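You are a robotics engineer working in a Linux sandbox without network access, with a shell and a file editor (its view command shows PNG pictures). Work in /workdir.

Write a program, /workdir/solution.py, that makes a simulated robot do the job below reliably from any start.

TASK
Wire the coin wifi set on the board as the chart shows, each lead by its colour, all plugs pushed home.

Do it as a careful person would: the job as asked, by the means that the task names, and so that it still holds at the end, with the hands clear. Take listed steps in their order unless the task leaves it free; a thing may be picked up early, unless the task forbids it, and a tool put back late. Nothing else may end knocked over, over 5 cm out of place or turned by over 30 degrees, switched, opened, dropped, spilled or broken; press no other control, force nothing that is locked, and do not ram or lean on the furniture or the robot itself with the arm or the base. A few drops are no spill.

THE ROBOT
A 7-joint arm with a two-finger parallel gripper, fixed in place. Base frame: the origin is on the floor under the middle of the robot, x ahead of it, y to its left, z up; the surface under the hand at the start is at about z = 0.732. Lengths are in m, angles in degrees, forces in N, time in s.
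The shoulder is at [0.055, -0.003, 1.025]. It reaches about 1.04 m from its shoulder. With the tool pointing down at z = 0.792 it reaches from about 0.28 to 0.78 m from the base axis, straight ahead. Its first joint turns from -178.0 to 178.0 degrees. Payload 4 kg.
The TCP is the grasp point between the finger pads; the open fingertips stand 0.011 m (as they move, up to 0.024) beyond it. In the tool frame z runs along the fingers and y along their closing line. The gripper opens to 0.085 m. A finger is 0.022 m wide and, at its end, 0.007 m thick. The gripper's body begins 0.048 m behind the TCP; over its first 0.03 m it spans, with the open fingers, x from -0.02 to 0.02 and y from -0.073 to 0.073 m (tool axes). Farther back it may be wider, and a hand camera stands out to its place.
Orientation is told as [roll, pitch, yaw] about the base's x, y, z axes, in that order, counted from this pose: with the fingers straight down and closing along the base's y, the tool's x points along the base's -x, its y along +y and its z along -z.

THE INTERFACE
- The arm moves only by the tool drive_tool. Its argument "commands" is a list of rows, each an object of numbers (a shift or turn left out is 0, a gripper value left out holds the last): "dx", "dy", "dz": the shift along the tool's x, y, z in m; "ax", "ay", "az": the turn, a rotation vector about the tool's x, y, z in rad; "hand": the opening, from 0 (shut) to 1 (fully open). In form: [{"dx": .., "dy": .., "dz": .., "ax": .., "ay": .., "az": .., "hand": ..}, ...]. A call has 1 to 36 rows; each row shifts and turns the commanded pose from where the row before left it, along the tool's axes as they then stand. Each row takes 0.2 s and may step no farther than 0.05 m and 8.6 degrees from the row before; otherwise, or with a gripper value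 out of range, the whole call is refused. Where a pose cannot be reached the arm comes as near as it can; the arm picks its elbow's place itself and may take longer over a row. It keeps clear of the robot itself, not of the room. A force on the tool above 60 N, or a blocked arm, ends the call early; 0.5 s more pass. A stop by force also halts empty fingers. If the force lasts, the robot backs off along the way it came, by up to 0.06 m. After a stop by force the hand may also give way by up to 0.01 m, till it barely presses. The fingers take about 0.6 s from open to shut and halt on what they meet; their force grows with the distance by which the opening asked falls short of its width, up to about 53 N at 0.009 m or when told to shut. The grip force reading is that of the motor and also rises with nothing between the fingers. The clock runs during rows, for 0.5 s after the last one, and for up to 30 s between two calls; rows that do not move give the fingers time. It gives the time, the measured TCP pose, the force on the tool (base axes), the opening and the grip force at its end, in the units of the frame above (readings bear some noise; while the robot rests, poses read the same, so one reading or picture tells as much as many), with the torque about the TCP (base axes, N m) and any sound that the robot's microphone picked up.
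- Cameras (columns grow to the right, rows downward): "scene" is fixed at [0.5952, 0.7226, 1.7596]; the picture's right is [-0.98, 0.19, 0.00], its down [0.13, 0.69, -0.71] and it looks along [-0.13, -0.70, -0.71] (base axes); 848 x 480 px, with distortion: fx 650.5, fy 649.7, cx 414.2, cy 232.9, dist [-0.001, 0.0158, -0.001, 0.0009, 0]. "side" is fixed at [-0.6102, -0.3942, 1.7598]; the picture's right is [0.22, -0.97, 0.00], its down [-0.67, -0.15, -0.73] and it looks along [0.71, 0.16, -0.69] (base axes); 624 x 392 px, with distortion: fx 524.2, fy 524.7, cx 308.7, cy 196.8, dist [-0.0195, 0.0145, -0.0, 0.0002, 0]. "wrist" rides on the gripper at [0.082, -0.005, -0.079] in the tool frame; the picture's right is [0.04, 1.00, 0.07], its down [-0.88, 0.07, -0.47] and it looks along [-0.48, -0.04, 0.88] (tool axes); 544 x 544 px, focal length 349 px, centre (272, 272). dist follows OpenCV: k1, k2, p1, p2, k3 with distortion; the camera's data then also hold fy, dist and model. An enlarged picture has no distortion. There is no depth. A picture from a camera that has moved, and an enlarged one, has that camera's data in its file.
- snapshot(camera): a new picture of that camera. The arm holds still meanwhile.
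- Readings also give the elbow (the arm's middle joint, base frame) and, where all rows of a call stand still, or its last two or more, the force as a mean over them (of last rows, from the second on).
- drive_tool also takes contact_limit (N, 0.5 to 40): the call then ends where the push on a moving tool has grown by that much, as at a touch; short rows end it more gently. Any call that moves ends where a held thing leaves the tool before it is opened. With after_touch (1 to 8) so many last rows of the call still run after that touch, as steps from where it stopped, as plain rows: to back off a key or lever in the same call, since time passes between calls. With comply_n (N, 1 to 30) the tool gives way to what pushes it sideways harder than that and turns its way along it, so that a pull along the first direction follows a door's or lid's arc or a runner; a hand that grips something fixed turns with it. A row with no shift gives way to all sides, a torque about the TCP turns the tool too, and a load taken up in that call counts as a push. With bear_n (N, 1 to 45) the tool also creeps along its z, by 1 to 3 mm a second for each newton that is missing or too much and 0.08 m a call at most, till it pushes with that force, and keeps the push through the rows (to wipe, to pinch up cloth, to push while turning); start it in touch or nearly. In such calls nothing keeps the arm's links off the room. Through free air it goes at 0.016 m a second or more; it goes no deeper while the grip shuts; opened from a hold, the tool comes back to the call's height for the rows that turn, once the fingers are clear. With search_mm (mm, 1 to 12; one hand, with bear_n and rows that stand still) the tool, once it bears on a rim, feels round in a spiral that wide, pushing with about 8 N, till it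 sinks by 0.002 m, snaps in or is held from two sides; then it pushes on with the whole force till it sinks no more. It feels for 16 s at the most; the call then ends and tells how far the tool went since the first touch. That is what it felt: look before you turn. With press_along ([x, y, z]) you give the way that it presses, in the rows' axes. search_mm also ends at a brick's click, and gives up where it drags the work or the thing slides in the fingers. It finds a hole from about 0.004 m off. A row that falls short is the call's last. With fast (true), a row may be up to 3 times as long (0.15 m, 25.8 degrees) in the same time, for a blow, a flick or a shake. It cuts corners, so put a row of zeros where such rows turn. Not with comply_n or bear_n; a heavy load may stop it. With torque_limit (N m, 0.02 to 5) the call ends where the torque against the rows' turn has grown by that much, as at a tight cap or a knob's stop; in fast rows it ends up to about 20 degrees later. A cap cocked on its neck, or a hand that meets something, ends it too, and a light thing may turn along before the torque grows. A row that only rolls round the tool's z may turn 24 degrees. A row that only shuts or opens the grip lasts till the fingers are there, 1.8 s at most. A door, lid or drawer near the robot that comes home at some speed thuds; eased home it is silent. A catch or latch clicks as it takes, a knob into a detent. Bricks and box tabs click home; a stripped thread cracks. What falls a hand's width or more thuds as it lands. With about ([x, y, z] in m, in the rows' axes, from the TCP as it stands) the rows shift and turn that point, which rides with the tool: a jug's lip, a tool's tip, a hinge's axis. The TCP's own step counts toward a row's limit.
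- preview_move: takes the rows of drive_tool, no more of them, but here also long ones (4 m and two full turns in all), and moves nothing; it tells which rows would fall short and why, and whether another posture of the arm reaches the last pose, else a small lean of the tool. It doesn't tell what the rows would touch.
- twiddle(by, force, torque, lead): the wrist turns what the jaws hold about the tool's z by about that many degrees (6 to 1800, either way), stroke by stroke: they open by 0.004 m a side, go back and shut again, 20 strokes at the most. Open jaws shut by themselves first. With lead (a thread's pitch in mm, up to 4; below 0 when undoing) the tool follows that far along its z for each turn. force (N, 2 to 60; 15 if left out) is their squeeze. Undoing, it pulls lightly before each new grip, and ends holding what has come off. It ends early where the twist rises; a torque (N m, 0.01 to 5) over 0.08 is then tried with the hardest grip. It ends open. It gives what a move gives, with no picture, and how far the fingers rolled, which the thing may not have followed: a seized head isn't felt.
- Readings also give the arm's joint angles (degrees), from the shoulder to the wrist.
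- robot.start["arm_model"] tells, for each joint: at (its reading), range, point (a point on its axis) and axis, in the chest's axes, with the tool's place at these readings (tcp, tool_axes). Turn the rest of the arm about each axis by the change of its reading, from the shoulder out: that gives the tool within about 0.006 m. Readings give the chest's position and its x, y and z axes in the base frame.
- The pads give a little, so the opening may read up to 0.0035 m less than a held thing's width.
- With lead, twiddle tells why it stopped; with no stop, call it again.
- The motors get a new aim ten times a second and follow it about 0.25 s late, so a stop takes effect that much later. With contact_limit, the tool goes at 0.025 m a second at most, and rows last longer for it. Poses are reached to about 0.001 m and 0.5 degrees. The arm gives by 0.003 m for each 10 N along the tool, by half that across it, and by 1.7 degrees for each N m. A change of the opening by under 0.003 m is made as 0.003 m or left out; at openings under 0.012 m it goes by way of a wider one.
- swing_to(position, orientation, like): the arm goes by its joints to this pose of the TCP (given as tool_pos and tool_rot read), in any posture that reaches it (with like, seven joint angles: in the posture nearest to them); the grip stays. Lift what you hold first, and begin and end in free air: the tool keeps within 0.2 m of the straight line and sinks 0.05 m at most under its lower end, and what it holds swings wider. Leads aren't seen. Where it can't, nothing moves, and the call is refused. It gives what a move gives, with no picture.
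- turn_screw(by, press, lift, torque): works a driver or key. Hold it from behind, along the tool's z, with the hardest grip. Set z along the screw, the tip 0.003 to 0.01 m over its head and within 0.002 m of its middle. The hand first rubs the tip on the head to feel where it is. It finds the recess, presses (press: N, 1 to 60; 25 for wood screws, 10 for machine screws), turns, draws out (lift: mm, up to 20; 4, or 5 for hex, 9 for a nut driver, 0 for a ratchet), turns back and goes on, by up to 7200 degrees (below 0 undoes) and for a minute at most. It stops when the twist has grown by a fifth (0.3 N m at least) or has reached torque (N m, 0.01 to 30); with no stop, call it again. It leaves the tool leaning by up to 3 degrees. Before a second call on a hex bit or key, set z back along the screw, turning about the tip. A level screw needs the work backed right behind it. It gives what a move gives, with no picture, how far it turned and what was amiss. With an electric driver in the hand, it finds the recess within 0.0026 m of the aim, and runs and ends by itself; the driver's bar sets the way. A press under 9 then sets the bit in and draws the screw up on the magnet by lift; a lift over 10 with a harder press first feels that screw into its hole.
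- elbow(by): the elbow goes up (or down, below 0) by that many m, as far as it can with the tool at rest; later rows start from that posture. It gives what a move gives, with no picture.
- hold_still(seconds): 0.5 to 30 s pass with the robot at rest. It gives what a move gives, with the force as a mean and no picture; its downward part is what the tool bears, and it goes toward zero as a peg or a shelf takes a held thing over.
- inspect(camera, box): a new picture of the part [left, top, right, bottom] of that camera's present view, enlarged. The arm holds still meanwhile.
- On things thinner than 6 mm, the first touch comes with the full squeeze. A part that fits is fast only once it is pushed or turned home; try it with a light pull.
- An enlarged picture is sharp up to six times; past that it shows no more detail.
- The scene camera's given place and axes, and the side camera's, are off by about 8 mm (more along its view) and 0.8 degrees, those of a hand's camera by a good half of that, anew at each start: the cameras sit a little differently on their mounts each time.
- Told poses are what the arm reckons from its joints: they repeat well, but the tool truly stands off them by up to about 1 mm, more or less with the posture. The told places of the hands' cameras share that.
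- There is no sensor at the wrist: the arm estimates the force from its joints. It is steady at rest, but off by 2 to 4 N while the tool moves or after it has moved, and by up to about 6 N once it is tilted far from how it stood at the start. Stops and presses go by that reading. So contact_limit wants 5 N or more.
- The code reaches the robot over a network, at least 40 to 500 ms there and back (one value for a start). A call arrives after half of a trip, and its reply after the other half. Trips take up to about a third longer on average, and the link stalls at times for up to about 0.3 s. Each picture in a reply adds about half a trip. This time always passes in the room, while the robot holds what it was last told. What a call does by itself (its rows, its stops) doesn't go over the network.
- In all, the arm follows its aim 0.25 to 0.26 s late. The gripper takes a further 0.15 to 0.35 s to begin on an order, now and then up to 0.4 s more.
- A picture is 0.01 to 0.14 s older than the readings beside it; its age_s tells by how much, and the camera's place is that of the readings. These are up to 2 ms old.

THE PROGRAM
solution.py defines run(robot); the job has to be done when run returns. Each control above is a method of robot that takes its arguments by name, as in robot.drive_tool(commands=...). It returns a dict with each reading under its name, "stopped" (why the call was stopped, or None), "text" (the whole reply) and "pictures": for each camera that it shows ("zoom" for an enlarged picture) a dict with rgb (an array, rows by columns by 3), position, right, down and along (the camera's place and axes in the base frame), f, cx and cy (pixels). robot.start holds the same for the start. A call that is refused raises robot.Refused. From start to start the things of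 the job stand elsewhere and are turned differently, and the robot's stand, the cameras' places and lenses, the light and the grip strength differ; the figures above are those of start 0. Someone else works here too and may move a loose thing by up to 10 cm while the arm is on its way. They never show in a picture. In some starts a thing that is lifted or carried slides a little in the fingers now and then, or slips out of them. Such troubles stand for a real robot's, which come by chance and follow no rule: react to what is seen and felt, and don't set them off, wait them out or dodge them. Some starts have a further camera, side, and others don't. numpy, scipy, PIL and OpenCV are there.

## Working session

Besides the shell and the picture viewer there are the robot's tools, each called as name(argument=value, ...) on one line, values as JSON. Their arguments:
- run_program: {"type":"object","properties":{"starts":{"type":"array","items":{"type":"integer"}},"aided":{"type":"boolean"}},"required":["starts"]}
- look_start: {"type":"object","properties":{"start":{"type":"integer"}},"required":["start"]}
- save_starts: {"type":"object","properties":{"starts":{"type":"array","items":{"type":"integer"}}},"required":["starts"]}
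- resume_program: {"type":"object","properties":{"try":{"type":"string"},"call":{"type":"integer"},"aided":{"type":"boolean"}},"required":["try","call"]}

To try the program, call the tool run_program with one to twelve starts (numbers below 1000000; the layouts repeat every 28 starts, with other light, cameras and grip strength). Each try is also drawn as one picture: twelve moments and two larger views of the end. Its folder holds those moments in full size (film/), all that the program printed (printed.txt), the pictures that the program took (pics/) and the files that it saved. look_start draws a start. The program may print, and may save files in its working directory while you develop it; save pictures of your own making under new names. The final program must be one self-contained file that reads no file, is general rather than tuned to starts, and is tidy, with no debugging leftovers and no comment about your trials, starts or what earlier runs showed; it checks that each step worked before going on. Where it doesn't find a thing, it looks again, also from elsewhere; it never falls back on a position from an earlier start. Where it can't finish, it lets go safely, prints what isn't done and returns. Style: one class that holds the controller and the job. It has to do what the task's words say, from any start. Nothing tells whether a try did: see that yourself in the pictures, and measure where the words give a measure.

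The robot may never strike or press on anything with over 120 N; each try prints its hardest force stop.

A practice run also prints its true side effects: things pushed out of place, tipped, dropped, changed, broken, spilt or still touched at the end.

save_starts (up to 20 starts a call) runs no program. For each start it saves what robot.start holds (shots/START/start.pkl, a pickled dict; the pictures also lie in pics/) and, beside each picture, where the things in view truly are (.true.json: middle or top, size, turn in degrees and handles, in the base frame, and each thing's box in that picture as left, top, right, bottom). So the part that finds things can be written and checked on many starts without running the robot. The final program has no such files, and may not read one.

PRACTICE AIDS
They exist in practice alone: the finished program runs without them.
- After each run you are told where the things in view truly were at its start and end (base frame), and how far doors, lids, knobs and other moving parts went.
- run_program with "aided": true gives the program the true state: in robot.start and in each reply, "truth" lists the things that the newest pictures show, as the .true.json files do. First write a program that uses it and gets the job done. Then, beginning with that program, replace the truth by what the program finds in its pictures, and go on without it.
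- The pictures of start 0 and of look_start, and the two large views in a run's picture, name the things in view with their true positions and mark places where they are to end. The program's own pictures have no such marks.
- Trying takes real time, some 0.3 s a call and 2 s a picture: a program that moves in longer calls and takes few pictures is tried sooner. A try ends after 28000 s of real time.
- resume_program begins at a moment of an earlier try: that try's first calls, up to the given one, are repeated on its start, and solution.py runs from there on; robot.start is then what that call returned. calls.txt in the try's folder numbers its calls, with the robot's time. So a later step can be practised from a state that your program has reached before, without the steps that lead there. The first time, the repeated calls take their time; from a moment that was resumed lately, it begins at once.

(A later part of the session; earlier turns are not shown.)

run_program(starts=[173,174,175,176,177,178,179,180,181])

```text
start 173: the program ran to its end; ended at 1694 s after 1011 calls; force stops 0; side effects: none; picture: runs/048_start173/film.png
truly, at the start (base frame, m): blue lead middle [0.368, -0.464, 0.74]; blue plug middle [0.503, -0.285, 0.742], turned -27.0 degrees; blue plug middle [0.208, -0.624, 0.74], turned 132.0 degrees; red lead middle [0.51, -0.344, 0.74]; red plug middle [0.617, -0.327, 0.74], turned -40.0 degrees; red plug middle [0.386, -0.369, 0.74], turned 107.0 degrees; yellow lead middle [0.153, -0.622, 0.739]; yellow plug middle [0.256, -0.478, 0.74], turned -34.0 degrees; yellow plug middle [0.046, -0.764, 0.74], turned 140.0 degrees; orange lead middle [0.425, -0.321, 0.737]; orange plug middle [0.596, -0.257, 0.74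], turned -76.0 degrees; orange plug middle [0.267, -0.411, 0.74], turned 121.0 degrees; white lead middle [0.102, -0.611, 0.737]; white plug middle [0.206, -0.537, 0.739], turned -44.0 degrees; white plug middle [-0.019, -0.655, 0.738], turned 105.0 degrees; green lead middle [0.45, -0.265, 0.738]
truly, at the end (base frame, m): blue lead middle [0.593, -0.477, 0.856]; blue plug middle [0.454, -0.515, 0.783], turned 38.0 degrees; blue plug middle [0.676, -0.356, 0.785], turned 39.0 degrees; red lead middle [0.611, -0.445, 0.832]; red plug middle [0.575, -0.439, 0.796], turned 22.0 degrees; red plug middle [0.627, -0.394, 0.787], turned 84.0 degrees; yellow lead middle [0.26, -0.703, 0.852]; yellow plug middle [0.307, -0.628, 0.783], turned 37.0 degrees; yellow plug middle [0.153, -0.744, 0.789], turned 37.0 degrees; orange lead middle [0.462, -0.587, 0.847]; orange plug middle [0.353, -0.652, 0.785], turned 156.0 degrees; orange plug middle [0.51, -0.489, 0.796], turned 29.0 degrees; white lead middle [0.53, -0.53, 0.842]; white plug middle [0.543, -0.464, 0.797], turned 40.0 degrees; white plug middle [0.474, -0.56, 0.786], turned 38.0 degrees; green lead middle [0.399, -0.555, 0.823]

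start 174: the program ran to its end; ended at 1742 s after 1061 calls; force stops 0; side effects: none; picture: runs/048_start174/film.png
truly, at the start (base frame, m): blue lead middle [0.375, -0.368, 0.733]; blue plug middle [0.549, -0.222, 0.736], turned -50.0 degrees; blue plug middle [0.2, -0.513, 0.736], turned 129.0 degrees; red lead middle [0.473, -0.11, 0.733]; red plug middle [0.594, -0.057, 0.736], turned -70.0 degrees; red plug middle [0.374, -0.189, 0.736], turned 143.0 degrees; yellow lead middle [0.25, -0.496, 0.733]; yellow plug middle [0.383, -0.381, 0.736], turned -45.0 degrees; yellow plug middle [0.105, -0.598, 0.736], turned 132.0 degrees; orange lead middle [0.494, -0.179, 0.733]; orange plug middle [0.659, -0.096, 0.736], turned -68.0 degrees; orange plug middle [0.317, -0.228, 0.736], turned 90.0 degrees; white lead middle [0.123, -0.45, 0.733]; white plug middle [0.237, -0.417, 0.735], turned -98.0 degrees; white plug middle [0.089, -0.546, 0.734], turned -166.0 degrees; green lead middle [0.39, -0.095, 0.734]
truly, at the end (base frame, m): blue lead middle [0.64, -0.241, 0.835]; blue plug middle [0.709, -0.146, 0.782], turned 44.0 degrees; blue plug middle [0.508, -0.331, 0.78], turned 45.0 degrees; red lead middle [0.673, -0.226, 0.836]; red plug middle [0.618, -0.241, 0.794], turned 100.0 degrees; red plug middle [0.663, -0.191, 0.784], turned 40.0 degrees; yellow lead middle [0.336, -0.543, 0.854]; yellow plug middle [0.237, -0.597, 0.786], turned 43.0 degrees; yellow plug middle [0.376, -0.463, 0.78], turned 45.0 degrees; orange lead middle [0.523, -0.402, 0.854]; orange plug middle [0.426, -0.482, 0.782], turned 94.0 degrees; orange plug middle [0.559, -0.3, 0.793], turned 46.0 degrees; white lead middle [0.582, -0.332, 0.845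]; white plug middle [0.589, -0.27, 0.794], turned 45.0 degrees; white plug middle [0.534, -0.374, 0.783], turned 44.0 degrees; green lead middle [0.46, -0.398, 0.811]
Setback: its plug did not lie so that it could be taken.
Setback: its plug did not lie so that it could be taken.

start 175: the program ran to its end; ended at 1848 s after 1148 calls; force stops 0; side effects: none; picture: runs/048_start175/film.png
truly, at the start (base frame, m): blue lead middle [0.521, -0.045, 0.728]; blue plug middle [0.475, 0.154, 0.731], turned 35.0 degrees; blue plug middle [0.477, -0.26, 0.731], turned 167.0 degrees; red lead middle [0.504, 0.117, 0.728]; red plug middle [0.523, 0.246, 0.73], turned -8.0 degrees; red plug middle [0.486, -0.013, 0.73], turned 172.0 degrees; yellow lead middle [0.479, -0.329, 0.73]; yellow plug middle [0.534, -0.167, 0.731], turned -10.0 degrees; yellow plug middle [0.37, -0.462, 0.731], turned 123.0 degrees; orange lead middle [0.438, 0.086, 0.728]; orange plug middle [0.454, 0.27, 0.73], turned -5.0 degrees; orange plug middle [0.422, -0.099, 0.73], turned 175.0 degrees; white lead middle [0.456, -0.299, 0.73]; white plug middle [0.431, -0.171, 0.729], turned 11.0 degrees; white plug middle [0.479, -0.427, 0.73], turned -170.0 degrees; green lead middle [0.342, 0.146, 0.724]
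truly, at the end (base frame, m): blue lead middle [0.679, 0.061, 0.838]; blue plug middle [0.604, -0.065, 0.773], turned 85.0 degrees; blue plug middle [0.648, 0.205, 0.774], turned 82.0 degrees; red lead middle [0.667, 0.122, 0.833]; red plug middle [0.635, 0.073, 0.786], turned 107.0 degrees; red plug middle [0.641, 0.144, 0.776], turned 91.0 degrees; yellow lead middle [0.6, -0.333, 0.843]; yellow plug middle [0.555, -0.44, 0.778], turned 85.0 degrees; yellow plug middle [0.581, -0.248, 0.773], turned 84.0 degrees; orange lead middle [0.655, -0.102, 0.836]; orange plug middle [0.63, -0.233, 0.774], turned -173.0 degrees; orange plug middle [0.625, -0.005, 0.786], turned 112.0 degrees; white lead middle [0.666, -0.019, 0.833]; white plug middle [0.63, 0.035, 0.787], turned 83.0 degrees; white plug middle [0.649, -0.083, 0.776], turned 83.0 degrees; green lead middle [0.62, -0.144, 0.816]
Setback: its plug did not lie so that it could be taken.

start 176: the program ran to its end; ended at 2004 s after 1166 calls; force stops 0; side effects: none; picture: runs/048_start176/film.png
truly, at the start (base frame, m): blue lead middle [0.538, -0.142, 0.732]; blue plug middle [0.575, 0.082, 0.735], turned -10.0 degrees; blue plug middle [0.531, -0.367, 0.735], turned -178.0 degrees; red lead middle [0.534, 0.136, 0.732]; red plug middle [0.6, 0.248, 0.734], turned -16.0 degrees; red plug middle [0.483, 0.017, 0.734], turned 163.0 degrees; yellow lead middle [0.423, -0.277, 0.732]; yellow plug middle [0.472, -0.112, 0.735], turned -11.0 degrees; yellow plug middle [0.422, -0.439, 0.735], turned -152.0 degrees; orange lead middle [0.449, 0.076, 0.732]; orange plug middle [0.482, 0.253, 0.734], turned -22.0 degrees; orange plug middle [0.486, -0.088, 0.734], turned -142.0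 degrees; white lead middle [0.486, -0.285, 0.732]; white plug middle [0.505, -0.169, 0.734], turned 9.0 degrees; white plug middle [0.434, -0.393, 0.733], turned 129.0 degrees; green lead middle [0.434, 0.115, 0.733]
truly, at the end (base frame, m): blue lead middle [0.695, 0.086, 0.828]; blue plug middle [0.656, 0.223, 0.78], turned 83.0 degrees; blue plug middle [0.617, -0.048, 0.778], turned 85.0 degrees; red lead middle [0.68, 0.139, 0.833]; red plug middle [0.646, 0.092, 0.792], turned 164.0 degrees; red plug middle [0.649, 0.158, 0.782], turned 86.0 degrees; yellow lead middle [0.615, -0.319, 0.853]; yellow plug middle [0.597, -0.234, 0.778], turned 84.0 degrees; yellow plug middle [0.575, -0.425, 0.784], turned 84.0 degrees; orange lead middle [0.684, -0.095, 0.829]; orange plug middle [0.637, 0.008, 0.792], turned 94.0 degrees; orange plug middle [0.648, -0.217, 0.78], turned 143.0 degrees; white lead middle [0.664, -0.015, 0.804]; white plug middle [0.642, 0.05, 0.792], turned 84.0 degrees; white plug middle [0.664, -0.065, 0.782], turned 82.0 degrees; green lead middle [0.632, -0.129, 0.827]
Setback: its plug did not lie so that it could be taken.
Setback: its plug did not lie so that it could be taken.
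Setback: its plug did not lie so that it could be taken.

start 177: the program ran to its end; ended at 1737 s after 1023 calls; force stops 0; side effects: none; picture: runs/048_start177/film.png
truly, at the start (base frame, m): blue lead middle [0.355, -0.444, 0.742]; blue plug middle [0.529, -0.299, 0.745], turned -50.0 degrees; blue plug middle [0.182, -0.59, 0.745], turned 130.0 degrees; red lead middle [0.531, -0.262, 0.742]; red plug middle [0.639, -0.188, 0.745], turned -55.0 degrees; red plug middle [0.424, -0.337, 0.745], turned 125.0 degrees; yellow lead middle [0.218, -0.494, 0.742]; yellow plug middle [0.339, -0.371, 0.745], turned -70.0 degrees; yellow plug middle [0.097, -0.62, 0.745], turned 120.0 degrees; orange lead middle [0.439, -0.362, 0.744]; orange plug middle [0.531, -0.204, 0.745], turned -38.0 degrees; orange plug middle [0.318, -0.499, 0.745], turned 129.0 degrees; white lead middle [0.151, -0.524, 0.742]; white plug middle [0.207, -0.422, 0.744], turned -13.0 degrees; white plug middle [0.045, -0.584, 0.743], turned 96.0 degrees; green lead middle [0.52, -0.172, 0.742]
truly, at the end (base frame, m): blue lead middle [0.634, -0.395, 0.856]; blue plug middle [0.494, -0.432, 0.787], turned 38.0 degrees; blue plug middle [0.716, -0.273, 0.789], turned 39.0 degrees; red lead middle [0.658, -0.353, 0.856]; red plug middle [0.668, -0.31, 0.791], turned 3.0 degrees; red plug middle [0.614, -0.356, 0.8], turned 30.0 degrees; yellow lead middle [0.3, -0.614, 0.856]; yellow plug middle [0.348, -0.544, 0.787], turned 37.0 degrees; yellow plug middle [0.193, -0.661, 0.793], turned 36.0 degrees; orange lead middle [0.502, -0.511, 0.848]; orange plug middle [0.551, -0.405, 0.8], turned 40.0 degrees; orange plug middle [0.392, -0.568, 0.789], turned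 93.0 degrees; white lead middle [0.572, -0.439, 0.847]; white plug middle [0.583, -0.38, 0.8], turned 38.0 degrees; white plug middle [0.512, -0.476, 0.79], turned 37.0 degrees; green lead middle [0.446, -0.496, 0.836]
Setback: its plug did not lie so that it could be taken.

start 178: the program ran to its end; ended at 2107 s after 1356 calls; force stops 0; side effects: none; picture: runs/048_start178/film.png
truly, at the start (base frame, m): blue lead middle [0.575, 0.102, 0.741]; blue plug middle [0.56, 0.316, 0.744], turned 24.0 degrees; blue plug middle [0.605, -0.113, 0.744], turned -170.0 degrees; red lead middle [0.599, 0.273, 0.741]; red plug middle [0.574, 0.402, 0.744], turned 11.0 degrees; red plug middle [0.624, 0.144, 0.744], turned -169.0 degrees; yellow lead middle [0.651, -0.15, 0.741]; yellow plug middle [0.643, 0.027, 0.744], turned -5.0 degrees; yellow plug middle [0.697, -0.318, 0.744], turned -158.0 degrees; orange lead middle [0.465, 0.162, 0.741]; orange plug middle [0.409, 0.329, 0.744], turned 32.0 degrees; orange plug middle [0.439, -0.016, 0.744], turned 162.0 degrees; white lead middle [0.563, -0.159, 0.741]; white plug middle [0.529, -0.034, 0.743], turned -3.0 degrees; white plug middle [0.605, -0.277, 0.742], turned 176.0 degrees; green lead middle [0.496, 0.253, 0.742]
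truly, at the end (base frame, m): blue lead middle [0.689, 0.286, 0.868]; blue plug middle [0.633, 0.41, 0.789], turned 99.0 degrees; blue plug middle [0.673, 0.139, 0.787], turned 100.0 degrees; red lead middle [0.67, 0.328, 0.857]; red plug middle [0.66, 0.282, 0.8], turned -104.0 degrees; red plug middle [0.644, 0.349, 0.79], turned 47.0 degrees; yellow lead middle [0.709, -0.146, 0.806]; yellow plug middle [0.706, -0.042, 0.787], turned 100.0 degrees; yellow plug middle [0.739, -0.233, 0.792], turned 101.0 degrees; orange lead middle [0.735, 0.116, 0.855]; orange plug middle [0.749, -0.013, 0.788], turned -162.0 degrees; orange plug middle [0.675, 0.202, 0.8], turned 103.0 degrees; white lead middle [0.717, 0.201, 0.848]; white plug middle [0.667, 0.242, 0.8], turned 101.0 degrees; white plug middle [0.721, 0.136, 0.79], turned 100.0 degrees; green lead middle [0.714, 0.064, 0.827]
Setback: its plug did not lie so that it could be taken.
Setback: its plug did not lie so that it could be taken.
Setback: its plug did not lie so that it could be taken.
Setback: its plug did not lie so that it could be taken.
Setback: the plug is not properly in the fingers.
Setback: the plug is not properly in the fingers.
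Setback: its plug did not lie so that it could be taken.

start 179: the program ran to its end; ended at 1951 s after 1346 calls; force stops 0; side effects: none; picture: runs/048_start179/film.png
truly, at the start (base frame, m): blue lead middle [0.419, -0.46, 0.737]; blue plug middle [0.602, -0.325, 0.74], turned -53.0 degrees; blue plug middle [0.236, -0.593, 0.74], turned 126.0 degrees; red lead middle [0.551, -0.364, 0.737]; red plug middle [0.663, -0.294, 0.739], turned -58.0 degrees; red plug middle [0.44, -0.435, 0.739], turned 122.0 degrees; yellow lead middle [0.193, -0.533, 0.737]; yellow plug middle [0.333, -0.469, 0.74], turned -97.0 degrees; yellow plug middle [0.122, -0.672, 0.74], turned 134.0 degrees; orange lead middle [0.517, -0.248, 0.736]; orange plug middle [0.657, -0.145, 0.739], turned -32.0 degrees; orange plug middle [0.348, -0.319, 0.739], turned 115.0 degrees; white lead middle [0.132, -0.535, 0.736]; white plug middle [0.227, -0.444, 0.738], turned -55.0 degrees; white plug middle [0.044, -0.628, 0.738], turned 121.0 degrees; green lead middle [0.533, -0.211, 0.738]
truly, at the end (base frame, m): blue lead middle [0.643, -0.406, 0.878]; blue plug middle [0.737, -0.31, 0.785], turned 37.0 degrees; blue plug middle [0.509, -0.462, 0.783], turned 36.0 degrees; red lead middle [0.687, -0.382, 0.839]; red plug middle [0.632, -0.39, 0.796], turned 171.0 degrees; red plug middle [0.685, -0.347, 0.787], turned 45.0 degrees; yellow lead middle [0.312, -0.649, 0.844]; yellow plug middle [0.358, -0.571, 0.783], turned 37.0 degrees; yellow plug middle [0.2, -0.682, 0.789], turned 37.0 degrees; orange lead middle [0.509, -0.537, 0.85]; orange plug middle [0.404, -0.597, 0.785], turned 113.0 degrees; orange plug middle [0.565, -0.438, 0.796],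 turned 45.0 degrees; white lead middle [0.585, -0.474, 0.847]; white plug middle [0.599, -0.414, 0.797], turned 38.0 degrees; white plug middle [0.528, -0.508, 0.786], turned 38.0 degrees; green lead middle [0.432, -0.512, 0.854]
Setback: the lead was caught on the way.
Setback: its plug did not lie so that it could be taken.
Setback: its plug did not lie so that it could be taken.
Setback: the plug slipped out of the fingers.

start 180: the program ran to its end; ended at 2143 s after 1106 calls; force stops 0; side effects: none; picture: runs/048_start180/film.png
truly, at the start (base frame, m): blue lead middle [0.497, -0.043, 0.731]; blue plug middle [0.563, 0.162, 0.734], turned -29.0 degrees; blue plug middle [0.44, -0.258, 0.734], turned 173.0 degrees; red lead middle [0.481, 0.029, 0.731]; red plug middle [0.461, 0.155, 0.733], turned -15.0 degrees; red plug middle [0.516, -0.098, 0.733], turned -170.0 degrees; yellow lead middle [0.393, -0.308, 0.73]; yellow plug middle [0.424, -0.136, 0.734], turned -2.0 degrees; yellow plug middle [0.36, -0.48, 0.734], turned 176.0 degrees; orange lead middle [0.389, 0.018, 0.73]; orange plug middle [0.432, 0.197, 0.733], turned -4.0 degrees; orange plug middle [0.345, -0.16, 0.733], turned 173.0 degrees; white lead middle [0.39, -0.377, 0.732]; white plug middle [0.367, -0.249, 0.733], turned 0.0 degrees; white plug middle [0.41, -0.506, 0.732], turned -174.0 degrees; green lead middle [0.384, 0.108, 0.731]
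truly, at the end (base frame, m): blue lead middle [0.644, 0.013, 0.846]; blue plug middle [0.568, -0.092, 0.777], turned 76.0 degrees; blue plug middle [0.643, 0.17, 0.779], turned 77.0 degrees; red lead middle [0.655, 0.079, 0.827]; red plug middle [0.628, 0.108, 0.78], turned 77.0 degrees; red plug middle [0.615, 0.042, 0.79], turned 163.0 degrees; yellow lead middle [0.528, -0.366, 0.854]; yellow plug middle [0.523, -0.273, 0.777], turned 76.0 degrees; yellow plug middle [0.474, -0.46, 0.783], turned 76.0 degrees; orange lead middle [0.623, -0.148, 0.846]; orange plug middle [0.575, -0.264, 0.779], turned 158.0 degrees; orange plug middle [0.595, -0.039, 0.79], turned 42.0 degrees; white lead middle [0.63, -0.048, 0.84]; white plug middle [0.605, 0.002, 0.791], turned 76.0 degrees; white plug middle [0.612, -0.115, 0.78], turned -105.0 degrees; green lead middle [0.573, -0.173, 0.816]
Setback: the plug did not go in.
Setback: its plug did not lie so that it could be taken.

start 181: the program ran to its end; ended at 1872 s after 1073 calls; force stops 0; side effects: none; picture: runs/048_start181/film.png
truly, at the start (base frame, m): blue lead middle [0.496, -0.234, 0.738]; blue plug middle [0.643, -0.062, 0.741], turned -42.0 degrees; blue plug middle [0.361, -0.416, 0.741], turned 142.0 degrees; red lead middle [0.576, -0.148, 0.74]; red plug middle [0.623, -0.027, 0.74], turned -14.0 degrees; red plug middle [0.517, -0.266, 0.74], turned 149.0 degrees; yellow lead middle [0.321, -0.503, 0.738]; yellow plug middle [0.435, -0.368, 0.741], turned -40.0 degrees; yellow plug middle [0.207, -0.638, 0.741], turned 140.0 degrees; orange lead middle [0.505, -0.122, 0.738]; orange plug middle [0.588, 0.039, 0.74], turned -20.0 degrees; orange plug middle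 [0.408, -0.276, 0.74], turned 164.0 degrees; white lead middle [0.335, -0.403, 0.738]; white plug middle [0.377, -0.289, 0.739], turned 6.0 degrees; white plug middle [0.237, -0.482, 0.739], turned 109.0 degrees; green lead middle [0.496, -0.075, 0.738]
truly, at the end (base frame, m): blue lead middle [0.68, -0.21, 0.865]; blue plug middle [0.728, -0.09, 0.785], turned -126.0 degrees; blue plug middle [0.56, -0.306, 0.783], turned 54.0 degrees; red lead middle [0.698, -0.18, 0.851]; red plug middle [0.692, -0.139, 0.786], turned 67.0 degrees; red plug middle [0.654, -0.198, 0.796], turned 22.0 degrees; yellow lead middle [0.425, -0.542, 0.856]; yellow plug middle [0.337, -0.611, 0.789], turned 54.0 degrees; yellow plug middle [0.452, -0.454, 0.783], turned 54.0 degrees; orange lead middle [0.585, -0.364, 0.851]; orange plug middle [0.501, -0.465, 0.784], turned 126.0 degrees; orange plug middle [0.607, -0.263, 0.796], turned 73.0 degrees; white lead middle [0.63, -0.297, 0.848]; white plug middle [0.63, -0.231, 0.796], turned 55.0 degrees; white plug middle [0.59, -0.343, 0.786], turned 53.0 degrees; green lead middle [0.522, -0.385, 0.849]
Setback: its plug did not lie so that it could be taken.
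Setback: the plug did not go in.
```

```bash
cd /workdir; cat > dev/endpics.py <<'EOF'
import sys,glob,os,cv2,numpy as np
rows=[]
for r in sys.argv[2:]:
    F=sorted(glob.glob(r+'/pics/*_zoom.png'),key=lambda f:int(os.path.basename(f).split('_')[0]))[-18:]
    row=np.hstack([cv2.resize(cv2.imread(F[i]),(250,250),interpolation=cv2.INTER_AREA) for i in (2,3,8,9,14,15)])
    cv2.putText(row,r[-3:],(4,22),0,0.8,(0,0,255),2); rows.append(row)
cv2.imwrite(sys.argv[1],np.vstack(rows))
EOF
python3 dev/endpics.py /tmp/a.png runs/048_start17[3-7]; python3 dev/endpics.py /tmp/b.png runs/048_start17[89] runs/048_start18*
```

```text
(no output)
```

View /tmp/a.png

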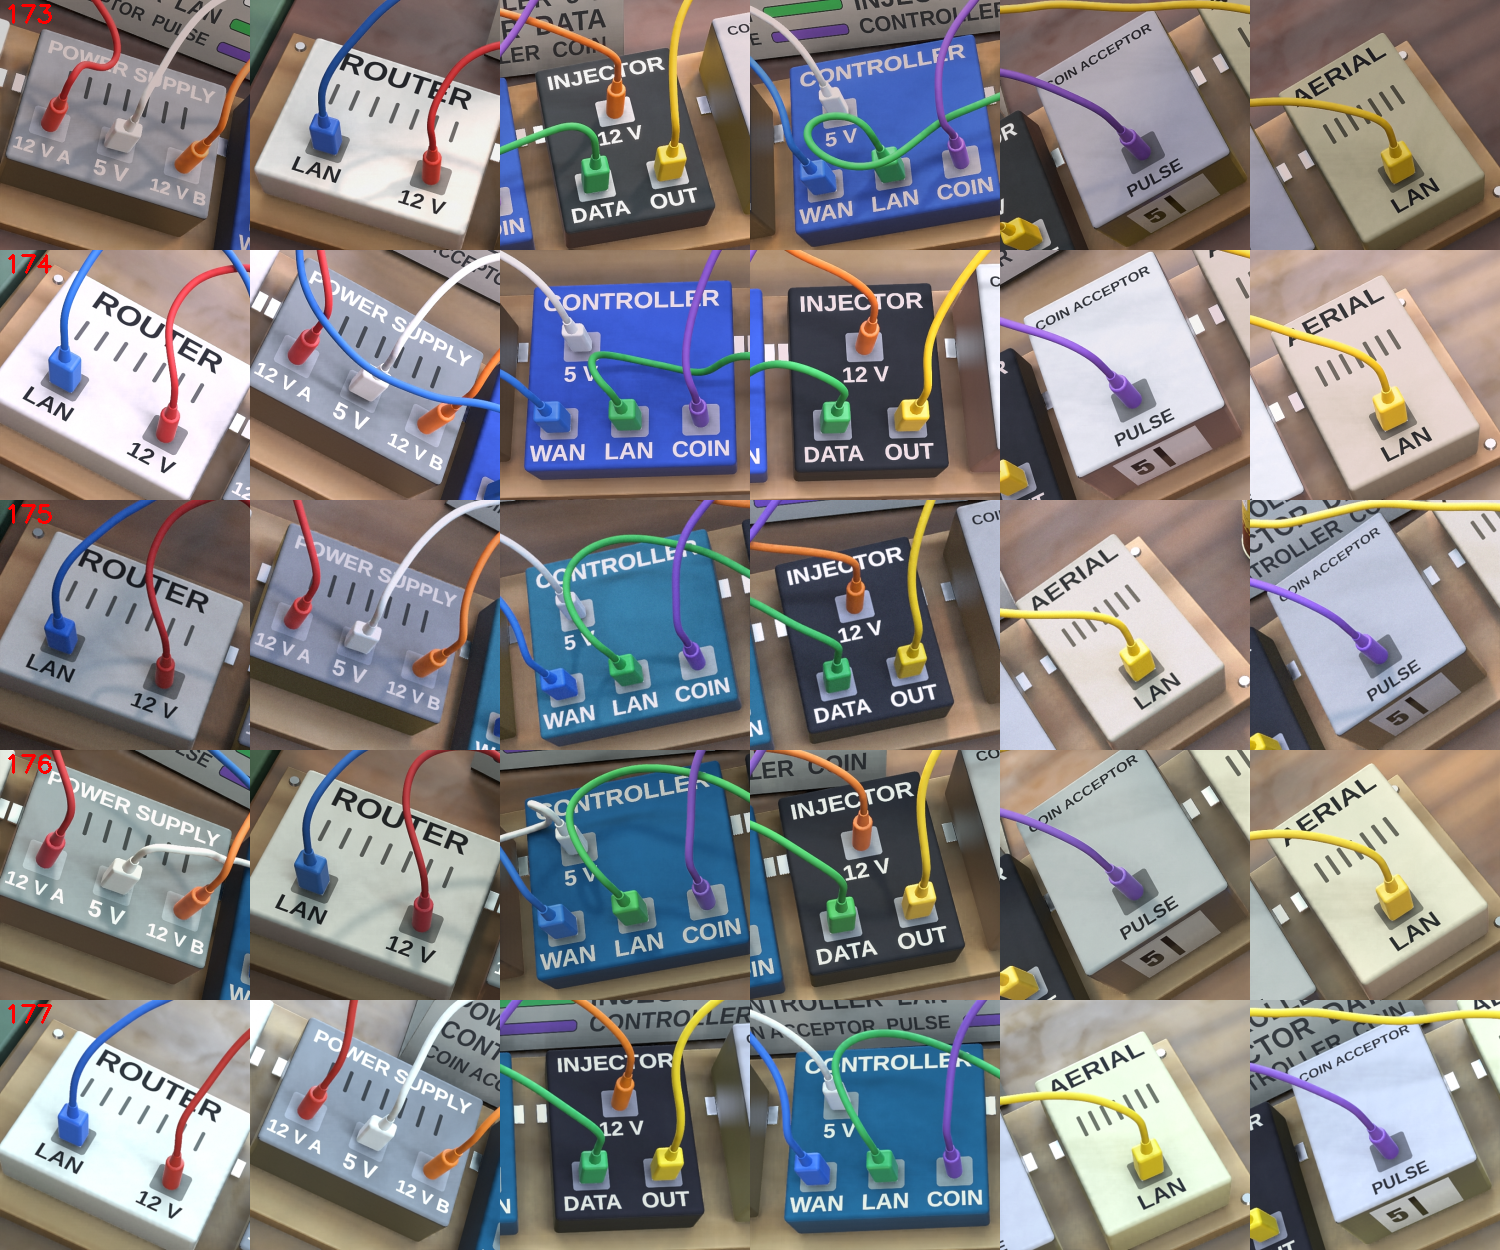

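View /tmp/b.png

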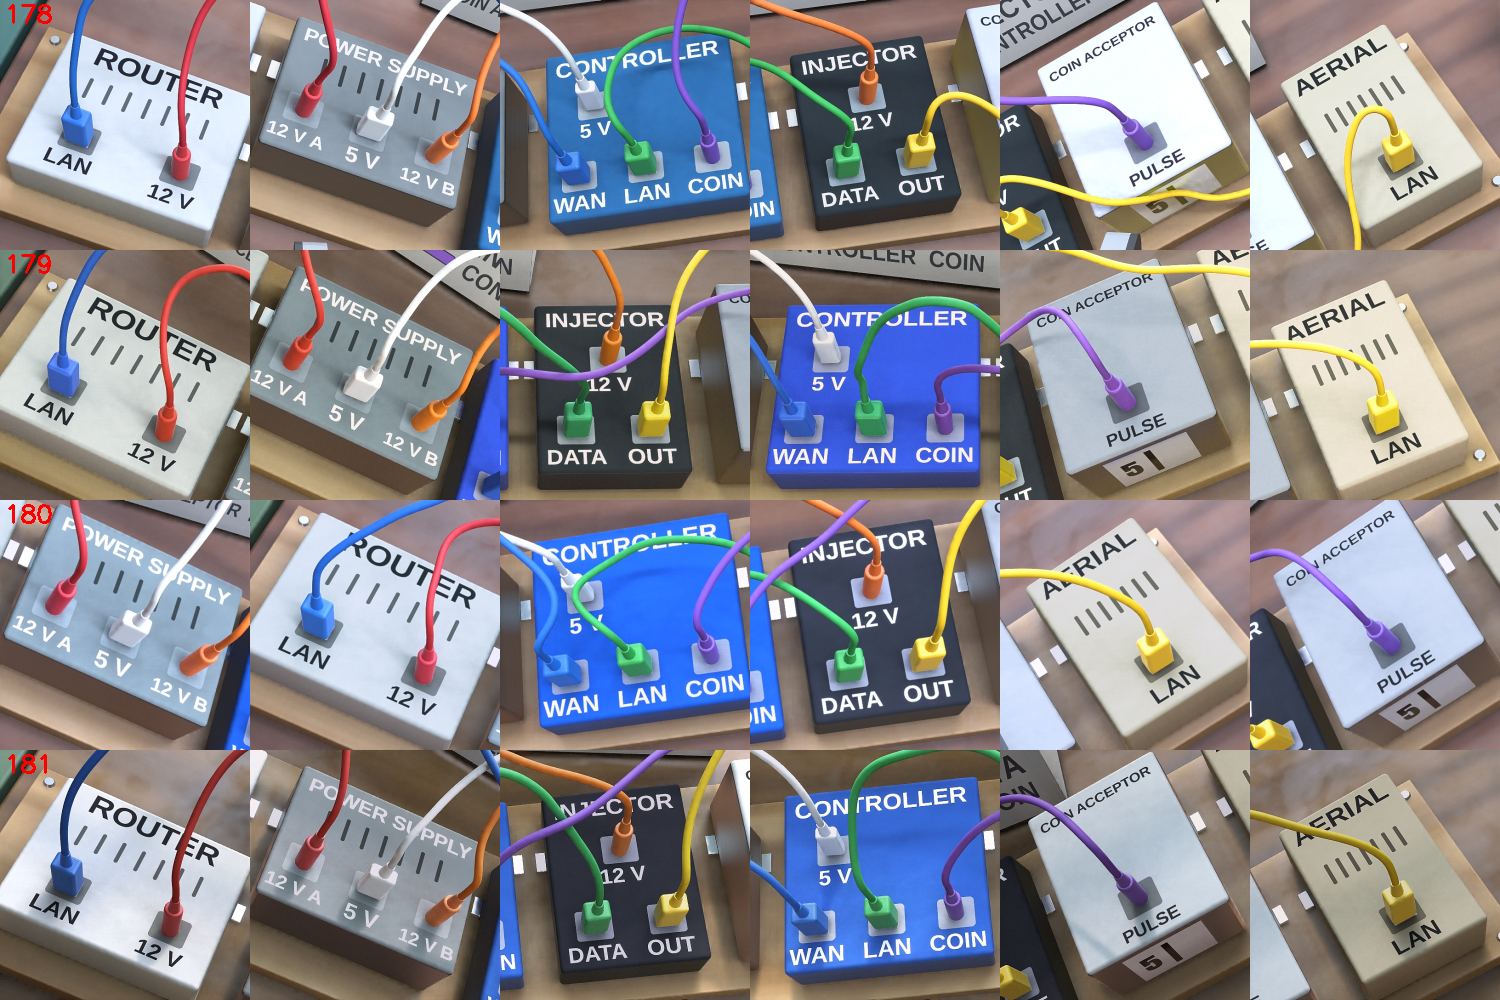

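run_program(starts=[182,183,184,185,186,187,188,189,190])

```text
start 182: the program ran to its end; ended at 1822 s after 1205 calls; force stops 0; side effects: none; picture: runs/049_start182/film.png
truly, at the start (base frame, m): blue lead middle [0.417, -0.413, 0.729]; blue plug middle [0.559, -0.236, 0.732], turned -39.0 degrees; blue plug middle [0.275, -0.591, 0.732], turned 142.0 degrees; red lead middle [0.528, -0.237, 0.729]; red plug middle [0.603, -0.128, 0.731], turned -35.0 degrees; red plug middle [0.453, -0.345, 0.731], turned 145.0 degrees; yellow lead middle [0.292, -0.573, 0.729]; yellow plug middle [0.428, -0.46, 0.732], turned -55.0 degrees; yellow plug middle [0.182, -0.706, 0.732], turned 130.0 degrees; orange lead middle [0.367, -0.331, 0.73]; orange plug middle [0.508, -0.219, 0.731], turned -59.0 degrees; orange plug middle [0.257, -0.447, 0.733], turned 156.0 degrees; white lead middle [0.194, -0.628, 0.729]; white plug middle [0.241, -0.505, 0.73], turned -21.0 degrees; white plug middle [0.147, -0.749, 0.73], turned 159.0 degrees; green lead middle [0.448, -0.184, 0.729]
truly, at the end (base frame, m): blue lead middle [0.639, -0.387, 0.844]; blue plug middle [0.508, -0.452, 0.775], turned 50.0 degrees; blue plug middle [0.694, -0.252, 0.777], turned 49.0 degrees; red lead middle [0.659, -0.34, 0.84]; red plug middle [0.653, -0.301, 0.779], turned 40.0 degrees; red plug middle [0.611, -0.354, 0.789], turned 67.0 degrees; yellow lead middle [0.348, -0.667, 0.853]; yellow plug middle [0.257, -0.736, 0.781], turned 51.0 degrees; yellow plug middle [0.385, -0.592, 0.775], turned 49.0 degrees; orange lead middle [0.514, -0.533, 0.798]; orange plug middle [0.557, -0.416, 0.789], turned 57.0 degrees; orange plug middle [0.436, -0.607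, 0.777], turned 24.0 degrees; white lead middle [0.582, -0.451, 0.839]; white plug middle [0.584, -0.385, 0.789], turned 50.0 degrees; white plug middle [0.536, -0.493, 0.778], turned 51.0 degrees; green lead middle [0.475, -0.526, 0.822]
Setback: the plug is not properly in the fingers.
Setback: its plug did not lie so that it could be taken.

start 183: the program ran to its end; ended at 2362 s after 1747 calls; force stops 0; side effects: none; picture: runs/049_start183/film.png
truly, at the start (base frame, m): blue lead middle [0.47, -0.251, 0.729]; blue plug middle [0.57, -0.063, 0.731], turned -12.0 degrees; blue plug middle [0.296, -0.383, 0.731], turned 113.0 degrees; red lead middle [0.628, -0.075, 0.728]; red plug middle [0.675, 0.036, 0.73], turned 15.0 degrees; red plug middle [0.56, -0.186, 0.73], turned 151.0 degrees; yellow lead middle [0.436, -0.245, 0.73]; yellow plug middle [0.459, -0.076, 0.732], turned 2.0 degrees; yellow plug middle [0.354, -0.399, 0.731], turned 145.0 degrees; orange lead middle [0.532, -0.032, 0.729]; orange plug middle [0.616, 0.13, 0.731], turned -44.0 degrees; orange plug middle [0.411, -0.136, 0.73], turned 82.0 degrees; white lead middle [0.442, -0.339, 0.728]; white plug middle [0.531, -0.243, 0.729], turned -42.0 degrees; white plug middle [0.375, -0.446, 0.729], turned 158.0 degrees; green lead middle [0.561, 0.028, 0.728]
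truly, at the end (base frame, m): blue lead middle [0.731, -0.115, 0.861]; blue plug middle [0.776, 0.014, 0.776], turned 59.0 degrees; blue plug middle [0.62, -0.21, 0.774], turned 57.0 degrees; red lead middle [0.746, -0.077, 0.849]; red plug middle [0.742, -0.04, 0.778], turned 49.0 degrees; red plug middle [0.708, -0.099, 0.788], turned 50.0 degrees; yellow lead middle [0.488, -0.451, 0.855]; yellow plug middle [0.518, -0.367, 0.775], turned 57.0 degrees; yellow plug middle [0.411, -0.528, 0.78], turned 57.0 degrees; orange lead middle [0.648, -0.28, 0.847]; orange plug middle [0.663, -0.168, 0.788], turned 57.0 degrees; orange plug middle [0.571, -0.375, 0.776], turned 86.0 degrees; white lead middle [0.671, -0.19, 0.818]; white plug middle [0.686, -0.133, 0.788], turned 58.0 degrees; white plug middle [0.654, -0.246, 0.777], turned 58.0 degrees; green lead middle [0.596, -0.289, 0.834]
Setback: its plug did not lie so that it could be taken.
Setback: the plug did not go in.
Setback: the plug did not go in.
Setback: its loose plug was not to be seen.
Setback: the plug did not go in.
Setback: something lies under the fingers.
Setback: something lies under the fingers.

start 184: the simulator could not run this start; take another

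start 185: the program ran to its end; ended at 1940 s after 1059 calls; force stops 0; side effects: none; picture: runs/049_start185/film.png
truly, at the start (base frame, m): blue lead middle [0.509, -0.06, 0.738]; blue plug middle [0.49, 0.166, 0.741], turned 5.0 degrees; blue plug middle [0.527, -0.285, 0.741], turned -175.0 degrees; red lead middle [0.453, 0.122, 0.738]; red plug middle [0.41, 0.238, 0.74], turned 43.0 degrees; red plug middle [0.462, -0.008, 0.74], turned 178.0 degrees; yellow lead middle [0.409, -0.252, 0.738]; yellow plug middle [0.375, -0.079, 0.741], turned 12.0 degrees; yellow plug middle [0.428, -0.428, 0.741], turned 179.0 degrees; orange lead middle [0.356, 0.026, 0.738]; orange plug middle [0.417, 0.197, 0.74], turned -12.0 degrees; orange plug middle [0.337, -0.139, 0.74], turned -142.0 degrees; white lead middle [0.384, -0.313, 0.738]; white plug middle [0.37, -0.19, 0.739], turned 19.0 degrees; white plug middle [0.349, -0.435, 0.739], turned 157.0 degrees; green lead middle [0.366, 0.143, 0.738]
truly, at the end (base frame, m): blue lead middle [0.647, 0.09, 0.852]; blue plug middle [0.587, -0.042, 0.782], turned 88.0 degrees; blue plug middle [0.606, 0.231, 0.784], turned 90.0 degrees; red lead middle [0.629, 0.14, 0.852]; red plug middle [0.603, 0.17, 0.786], turned 80.0 degrees; red plug middle [0.605, 0.099, 0.795], turned 73.0 degrees; yellow lead middle [0.6, -0.314, 0.861]; yellow plug middle [0.581, -0.225, 0.782], turned 88.0 degrees; yellow plug middle [0.573, -0.419, 0.788], turned 87.0 degrees; orange lead middle [0.65, -0.089, 0.855]; orange plug middle [0.602, 0.02, 0.795], turned 74.0 degrees; orange plug middle [0.628, -0.206, 0.784], turned 96.0 degrees; white lead middle [0.64, 0.005, 0.846]; white plug middle [0.603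, 0.06, 0.795], turned 90.0 degrees; white plug middle [0.633, -0.055, 0.785], turned 90.0 degrees; green lead middle [0.605, -0.119, 0.829]
Setback: its plug did not lie so that it could be taken.

start 186: the program ran to its end; ended at 1837 s after 1117 calls; force stops 0; side effects: none; picture: runs/049_start186/film.png
truly, at the start (base frame, m): blue lead middle [0.423, -0.399, 0.737]; blue plug middle [0.593, -0.26, 0.74], turned -53.0 degrees; blue plug middle [0.298, -0.567, 0.74], turned 135.0 degrees; red lead middle [0.554, -0.327, 0.737]; red plug middle [0.635, -0.233, 0.739], turned -4.0 degrees; red plug middle [0.469, -0.424, 0.739], turned 146.0 degrees; yellow lead middle [0.243, -0.514, 0.738]; yellow plug middle [0.394, -0.436, 0.74], turned -52.0 degrees; yellow plug middle [0.146, -0.623, 0.74], turned -174.0 degrees; orange lead middle [0.48, -0.259, 0.737]; orange plug middle [0.62, -0.138, 0.739], turned -49.0 degrees; orange plug middle [0.339, -0.379, 0.739], turned 131.0 degrees; white lead middle [0.161, -0.491, 0.737]; white plug middle [0.254, -0.414, 0.738], turned -36.0 degrees; white plug middle [0.065, -0.556, 0.738], turned 106.0 degrees; green lead middle [0.546, -0.161, 0.737]
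truly, at the end (base frame, m): blue lead middle [0.679, -0.397, 0.839]; blue plug middle [0.532, -0.44, 0.782], turned 39.0 degrees; blue plug middle [0.75, -0.275, 0.784], turned 39.0 degrees; red lead middle [0.689, -0.358, 0.853]; red plug middle [0.702, -0.314, 0.786], turned 16.0 degrees; red plug middle [0.65, -0.361, 0.795], turned -28.0 degrees; yellow lead middle [0.344, -0.63, 0.852]; yellow plug middle [0.237, -0.677, 0.788], turned 40.0 degrees; yellow plug middle [0.389, -0.556, 0.782], turned 40.0 degrees; orange lead middle [0.543, -0.511, 0.841]; orange plug middle [0.435, -0.579, 0.784], turned 178.0 degrees; orange plug middle [0.588, -0.411, 0.795], turned 65.0 degrees; white lead middle [0.607, -0.447, 0.836]; white plug middle [0.619, -0.386, 0.796], turned 40.0 degrees; white plug middle [0.553, -0.484, 0.785], turned 39.0 degrees; green lead middle [0.487, -0.51, 0.821]
Setback: its plug did not lie so that it could be taken.

start 187: the program ran to its end; ended at 1865 s after 1147 calls; force stops 0; side effects: none; picture: runs/049_start187/film.png
truly, at the start (base frame, m): blue lead middle [0.393, -0.375, 0.729]; blue plug middle [0.558, -0.22, 0.732], turned -45.0 degrees; blue plug middle [0.229, -0.532, 0.732], turned 138.0 degrees; red lead middle [0.53, -0.237, 0.731]; red plug middle [0.58, -0.133, 0.731], turned -21.0 degrees; red plug middle [0.424, -0.304, 0.732], turned 111.0 degrees; yellow lead middle [0.264, -0.475, 0.731]; yellow plug middle [0.376, -0.344, 0.732], turned -42.0 degrees; yellow plug middle [0.172, -0.605, 0.733], turned 178.0 degrees; orange lead middle [0.491, -0.215, 0.731]; orange plug middle [0.639, -0.102, 0.732], turned -50.0 degrees; orange plug middle [0.34, -0.32, 0.731], turned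 108.0 degrees; white lead middle [0.126, -0.501, 0.729]; white plug middle [0.239, -0.442, 0.73], turned -57.0 degrees; white plug middle [0.015, -0.558, 0.73], turned 131.0 degrees; green lead middle [0.444, -0.11, 0.729]
truly, at the end (base frame, m): blue lead middle [0.626, -0.358, 0.832]; blue plug middle [0.483, -0.408, 0.775], turned 43.0 degrees; blue plug middle [0.689, -0.229, 0.777], turned 44.0 degrees; red lead middle [0.646, -0.306, 0.832]; red plug middle [0.596, -0.321, 0.789], turned 135.0 degrees; red plug middle [0.642, -0.273, 0.779], turned 25.0 degrees; yellow lead middle [0.306, -0.623, 0.833]; yellow plug middle [0.205, -0.666, 0.781], turned 43.0 degrees; yellow plug middle [0.347, -0.536, 0.775], turned 43.0 degrees; orange lead middle [0.5, -0.478, 0.838]; orange plug middle [0.396, -0.556, 0.777], turned 149.0 degrees; orange plug middle [0.535, -0.378, 0.789], turned 51.0 degrees; white lead middle [0.56, -0.417, 0.832]; white plug middle [0.566, -0.35, 0.789], turned 43.0 degrees; white plug middle [0.507, -0.453, 0.78], turned 43.0 degrees; green lead middle [0.439, -0.489, 0.831]
Setback: the plug did not go in.
Setback: its plug did not lie so that it could be taken.

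start 188: the program ran to its end; ended at 2199 s after 1537 calls; force stops 0; side effects: none; picture: runs/049_start188/film.png
truly, at the start (base frame, m): blue lead middle [0.532, -0.358, 0.732]; blue plug middle [0.693, -0.204, 0.731], turned -47.0 degrees; blue plug middle [0.434, -0.537, 0.766], turned 172.0 degrees; red lead middle [0.553, -0.318, 0.728]; red plug middle [0.615, -0.203, 0.73], turned -29.0 degrees; red plug middle [0.493, -0.435, 0.73], turned 151.0 degrees; yellow lead middle [0.32, -0.528, 0.728]; yellow plug middle [0.434, -0.393, 0.731], turned -47.0 degrees; yellow plug middle [0.2, -0.659, 0.731], turned 128.0 degrees; orange lead middle [0.548, -0.274, 0.728]; orange plug middle [0.635, -0.119, 0.73], turned -35.0 degrees; orange plug middle [0.404, -0.361, 0.73], turned 83.0 degrees; white lead middle [0.312, -0.515, 0.729]; white plug middle [0.438, -0.479, 0.73], turned -76.0 degrees; white plug middle [0.192, -0.56, 0.729], turned 115.0 degrees; green lead middle [0.456, -0.156, 0.726]
truly, at the end (base frame, m): blue lead middle [0.664, -0.418, 0.84]; blue plug middle [0.526, -0.47, 0.773], turned 44.0 degrees; blue plug middle [0.732, -0.29, 0.774], turned 43.0 degrees; red lead middle [0.685, -0.375, 0.838]; red plug middle [0.688, -0.331, 0.776], turned 49.0 degrees; red plug middle [0.639, -0.383, 0.785], turned 39.0 degrees; yellow lead middle [0.348, -0.674, 0.848]; yellow plug middle [0.25, -0.727, 0.778], turned 44.0 degrees; yellow plug middle [0.393, -0.595, 0.773], turned 43.0 degrees; orange lead middle [0.534, -0.522, 0.81]; orange plug middle [0.439, -0.615, 0.774], turned 121.0 degrees; orange plug middle [0.582, -0.436, 0.785], turned 46.0 degrees; white lead middle [0.601, -0.47, 0.834]; white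 plug middle [0.61, -0.409, 0.786], turned 43.0 degrees; white plug middle [0.549, -0.512, 0.776], turned 45.0 degrees; green lead middle [0.468, -0.534, 0.841]
Setback: its plug did not lie so that it could be taken.
Setback: its plug did not lie so that it could be taken.
Setback: its plug did not lie so that it could be taken.
Setback: its plug did not lie so that it could be taken.
Setback: the plug did not go in.
Setback: its plug did not lie so that it could be taken.
Setback: its plug did not lie so that it could be taken.

start 189: the program ran to its end; ended at 1799 s after 1285 calls; force stops 0; side effects: none; picture: runs/049_start189/film.png
truly, at the start (base frame, m): blue lead middle [0.465, -0.262, 0.731]; blue plug middle [0.608, -0.087, 0.733], turned -41.0 degrees; blue plug middle [0.332, -0.445, 0.733], turned 142.0 degrees; red lead middle [0.503, -0.134, 0.73]; red plug middle [0.573, -0.03, 0.732], turned -22.0 degrees; red plug middle [0.398, -0.209, 0.732], turned 120.0 degrees; yellow lead middle [0.347, -0.39, 0.732]; yellow plug middle [0.492, -0.297, 0.734], turned -59.0 degrees; yellow plug middle [0.241, -0.521, 0.733], turned 157.0 degrees; orange lead middle [0.538, -0.153, 0.73]; orange plug middle [0.689, -0.047, 0.732], turned -55.0 degrees; orange plug middle [0.386, -0.259, 0.732], turned 125.0 degrees; white lead middle [0.19, -0.462, 0.729]; white plug middle [0.268, -0.367, 0.731], turned -58.0 degrees; white plug middle [0.196, -0.572, 0.731], turned -151.0 degrees; green lead middle [0.525, 0.017, 0.73]
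truly, at the end (base frame, m): blue lead middle [0.703, -0.219, 0.85]; blue plug middle [0.577, -0.285, 0.774], turned 50.0 degrees; blue plug middle [0.765, -0.085, 0.776], turned 49.0 degrees; red lead middle [0.724, -0.181, 0.837]; red plug middle [0.725, -0.131, 0.777], turned 45.0 degrees; red plug middle [0.681, -0.187, 0.787], turned 2.0 degrees; yellow lead middle [0.422, -0.51, 0.844]; yellow plug middle [0.327, -0.567, 0.78], turned 50.0 degrees; yellow plug middle [0.456, -0.422, 0.774], turned 50.0 degrees; orange lead middle [0.602, -0.349, 0.839]; orange plug middle [0.504, -0.437, 0.776], turned 111.0 degrees; orange plug middle [0.629, -0.245, 0.787], turned 53.0 degrees; white lead middle [0.648, -0.284, 0.836]; white plug middle [0.655, -0.216, 0.787], turned 51.0 degrees; white plug middle [0.603, -0.325, 0.778], turned 49.0 degrees; green lead middle [0.545, -0.361, 0.818]
Setback: the plug did not go in.
Setback: its plug did not lie so that it could be taken.

start 190: the simulator could not run this start; take another
```

```bash
cd /workdir; python3 dev/endpics.py /tmp/a.png runs/049_start18[235-9]; python3 -c "
import cv2; i=cv2.imread('/tmp/a.png'); cv2.imwrite('/tmp/a.png',cv2.resize(i,None,fx=.88,fy=.88,interpolation=cv2.INTER_AREA))"; cmp solution.py runs/049_start189/solution.py && echo same; grep -n "#" solution.py | grep -v -- "-----" | cut -c1-170; grep -n "open(\|truth\|pickle\|debug" solution.py; cat runs/04[89]_*/printed.txt | sort | uniq -c
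```

```text
same
16:# The board's frame: x from the router to the aerial, y away from the robot, z up from the table.
17:# Devices (mm): middle along x, width, depth, height of the top.
26:# Sockets (mm from the middle of their device) and the kind of plug that each takes.
43:# The chart: the two sockets of each lead, in the order of work. Back rows and crowded sockets come first.
53:# The leads that a lead has to wait for, since it would stand in the way to their sockets.
56:# The coloured leads: range of hue, least saturation, and the mix of red, green and blue in which each stands out.
65:# Plugs (mm): width, thickness and edge radius of the body, then width, thickness and length of the tip.
78:# Pulls (N) at which a cable counts as caught: on the empty hand, and when a lead is carried.
80:# Where a plug is tried round its socket's middle (mm along and across the hand).
83:# The arm's stiffness (N/m) downward and sideways, and how far the pads give on a plug.
112:        # Found by calibration: how the wrist camera is turned and shifted on its mount, and the zeros of joints 2 to 6.
      1 Setback: its loose plug was not to be seen.
     28 Setback: its plug did not lie so that it could be taken.
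      2 Setback: something lies under the fingers.
      1 Setback: the lead was caught on the way.
      8 Setback: the plug did not go in.
      3 Setback: the plug is not properly in the fingers.
      1 Setback: the plug slipped out of the fingers.
```

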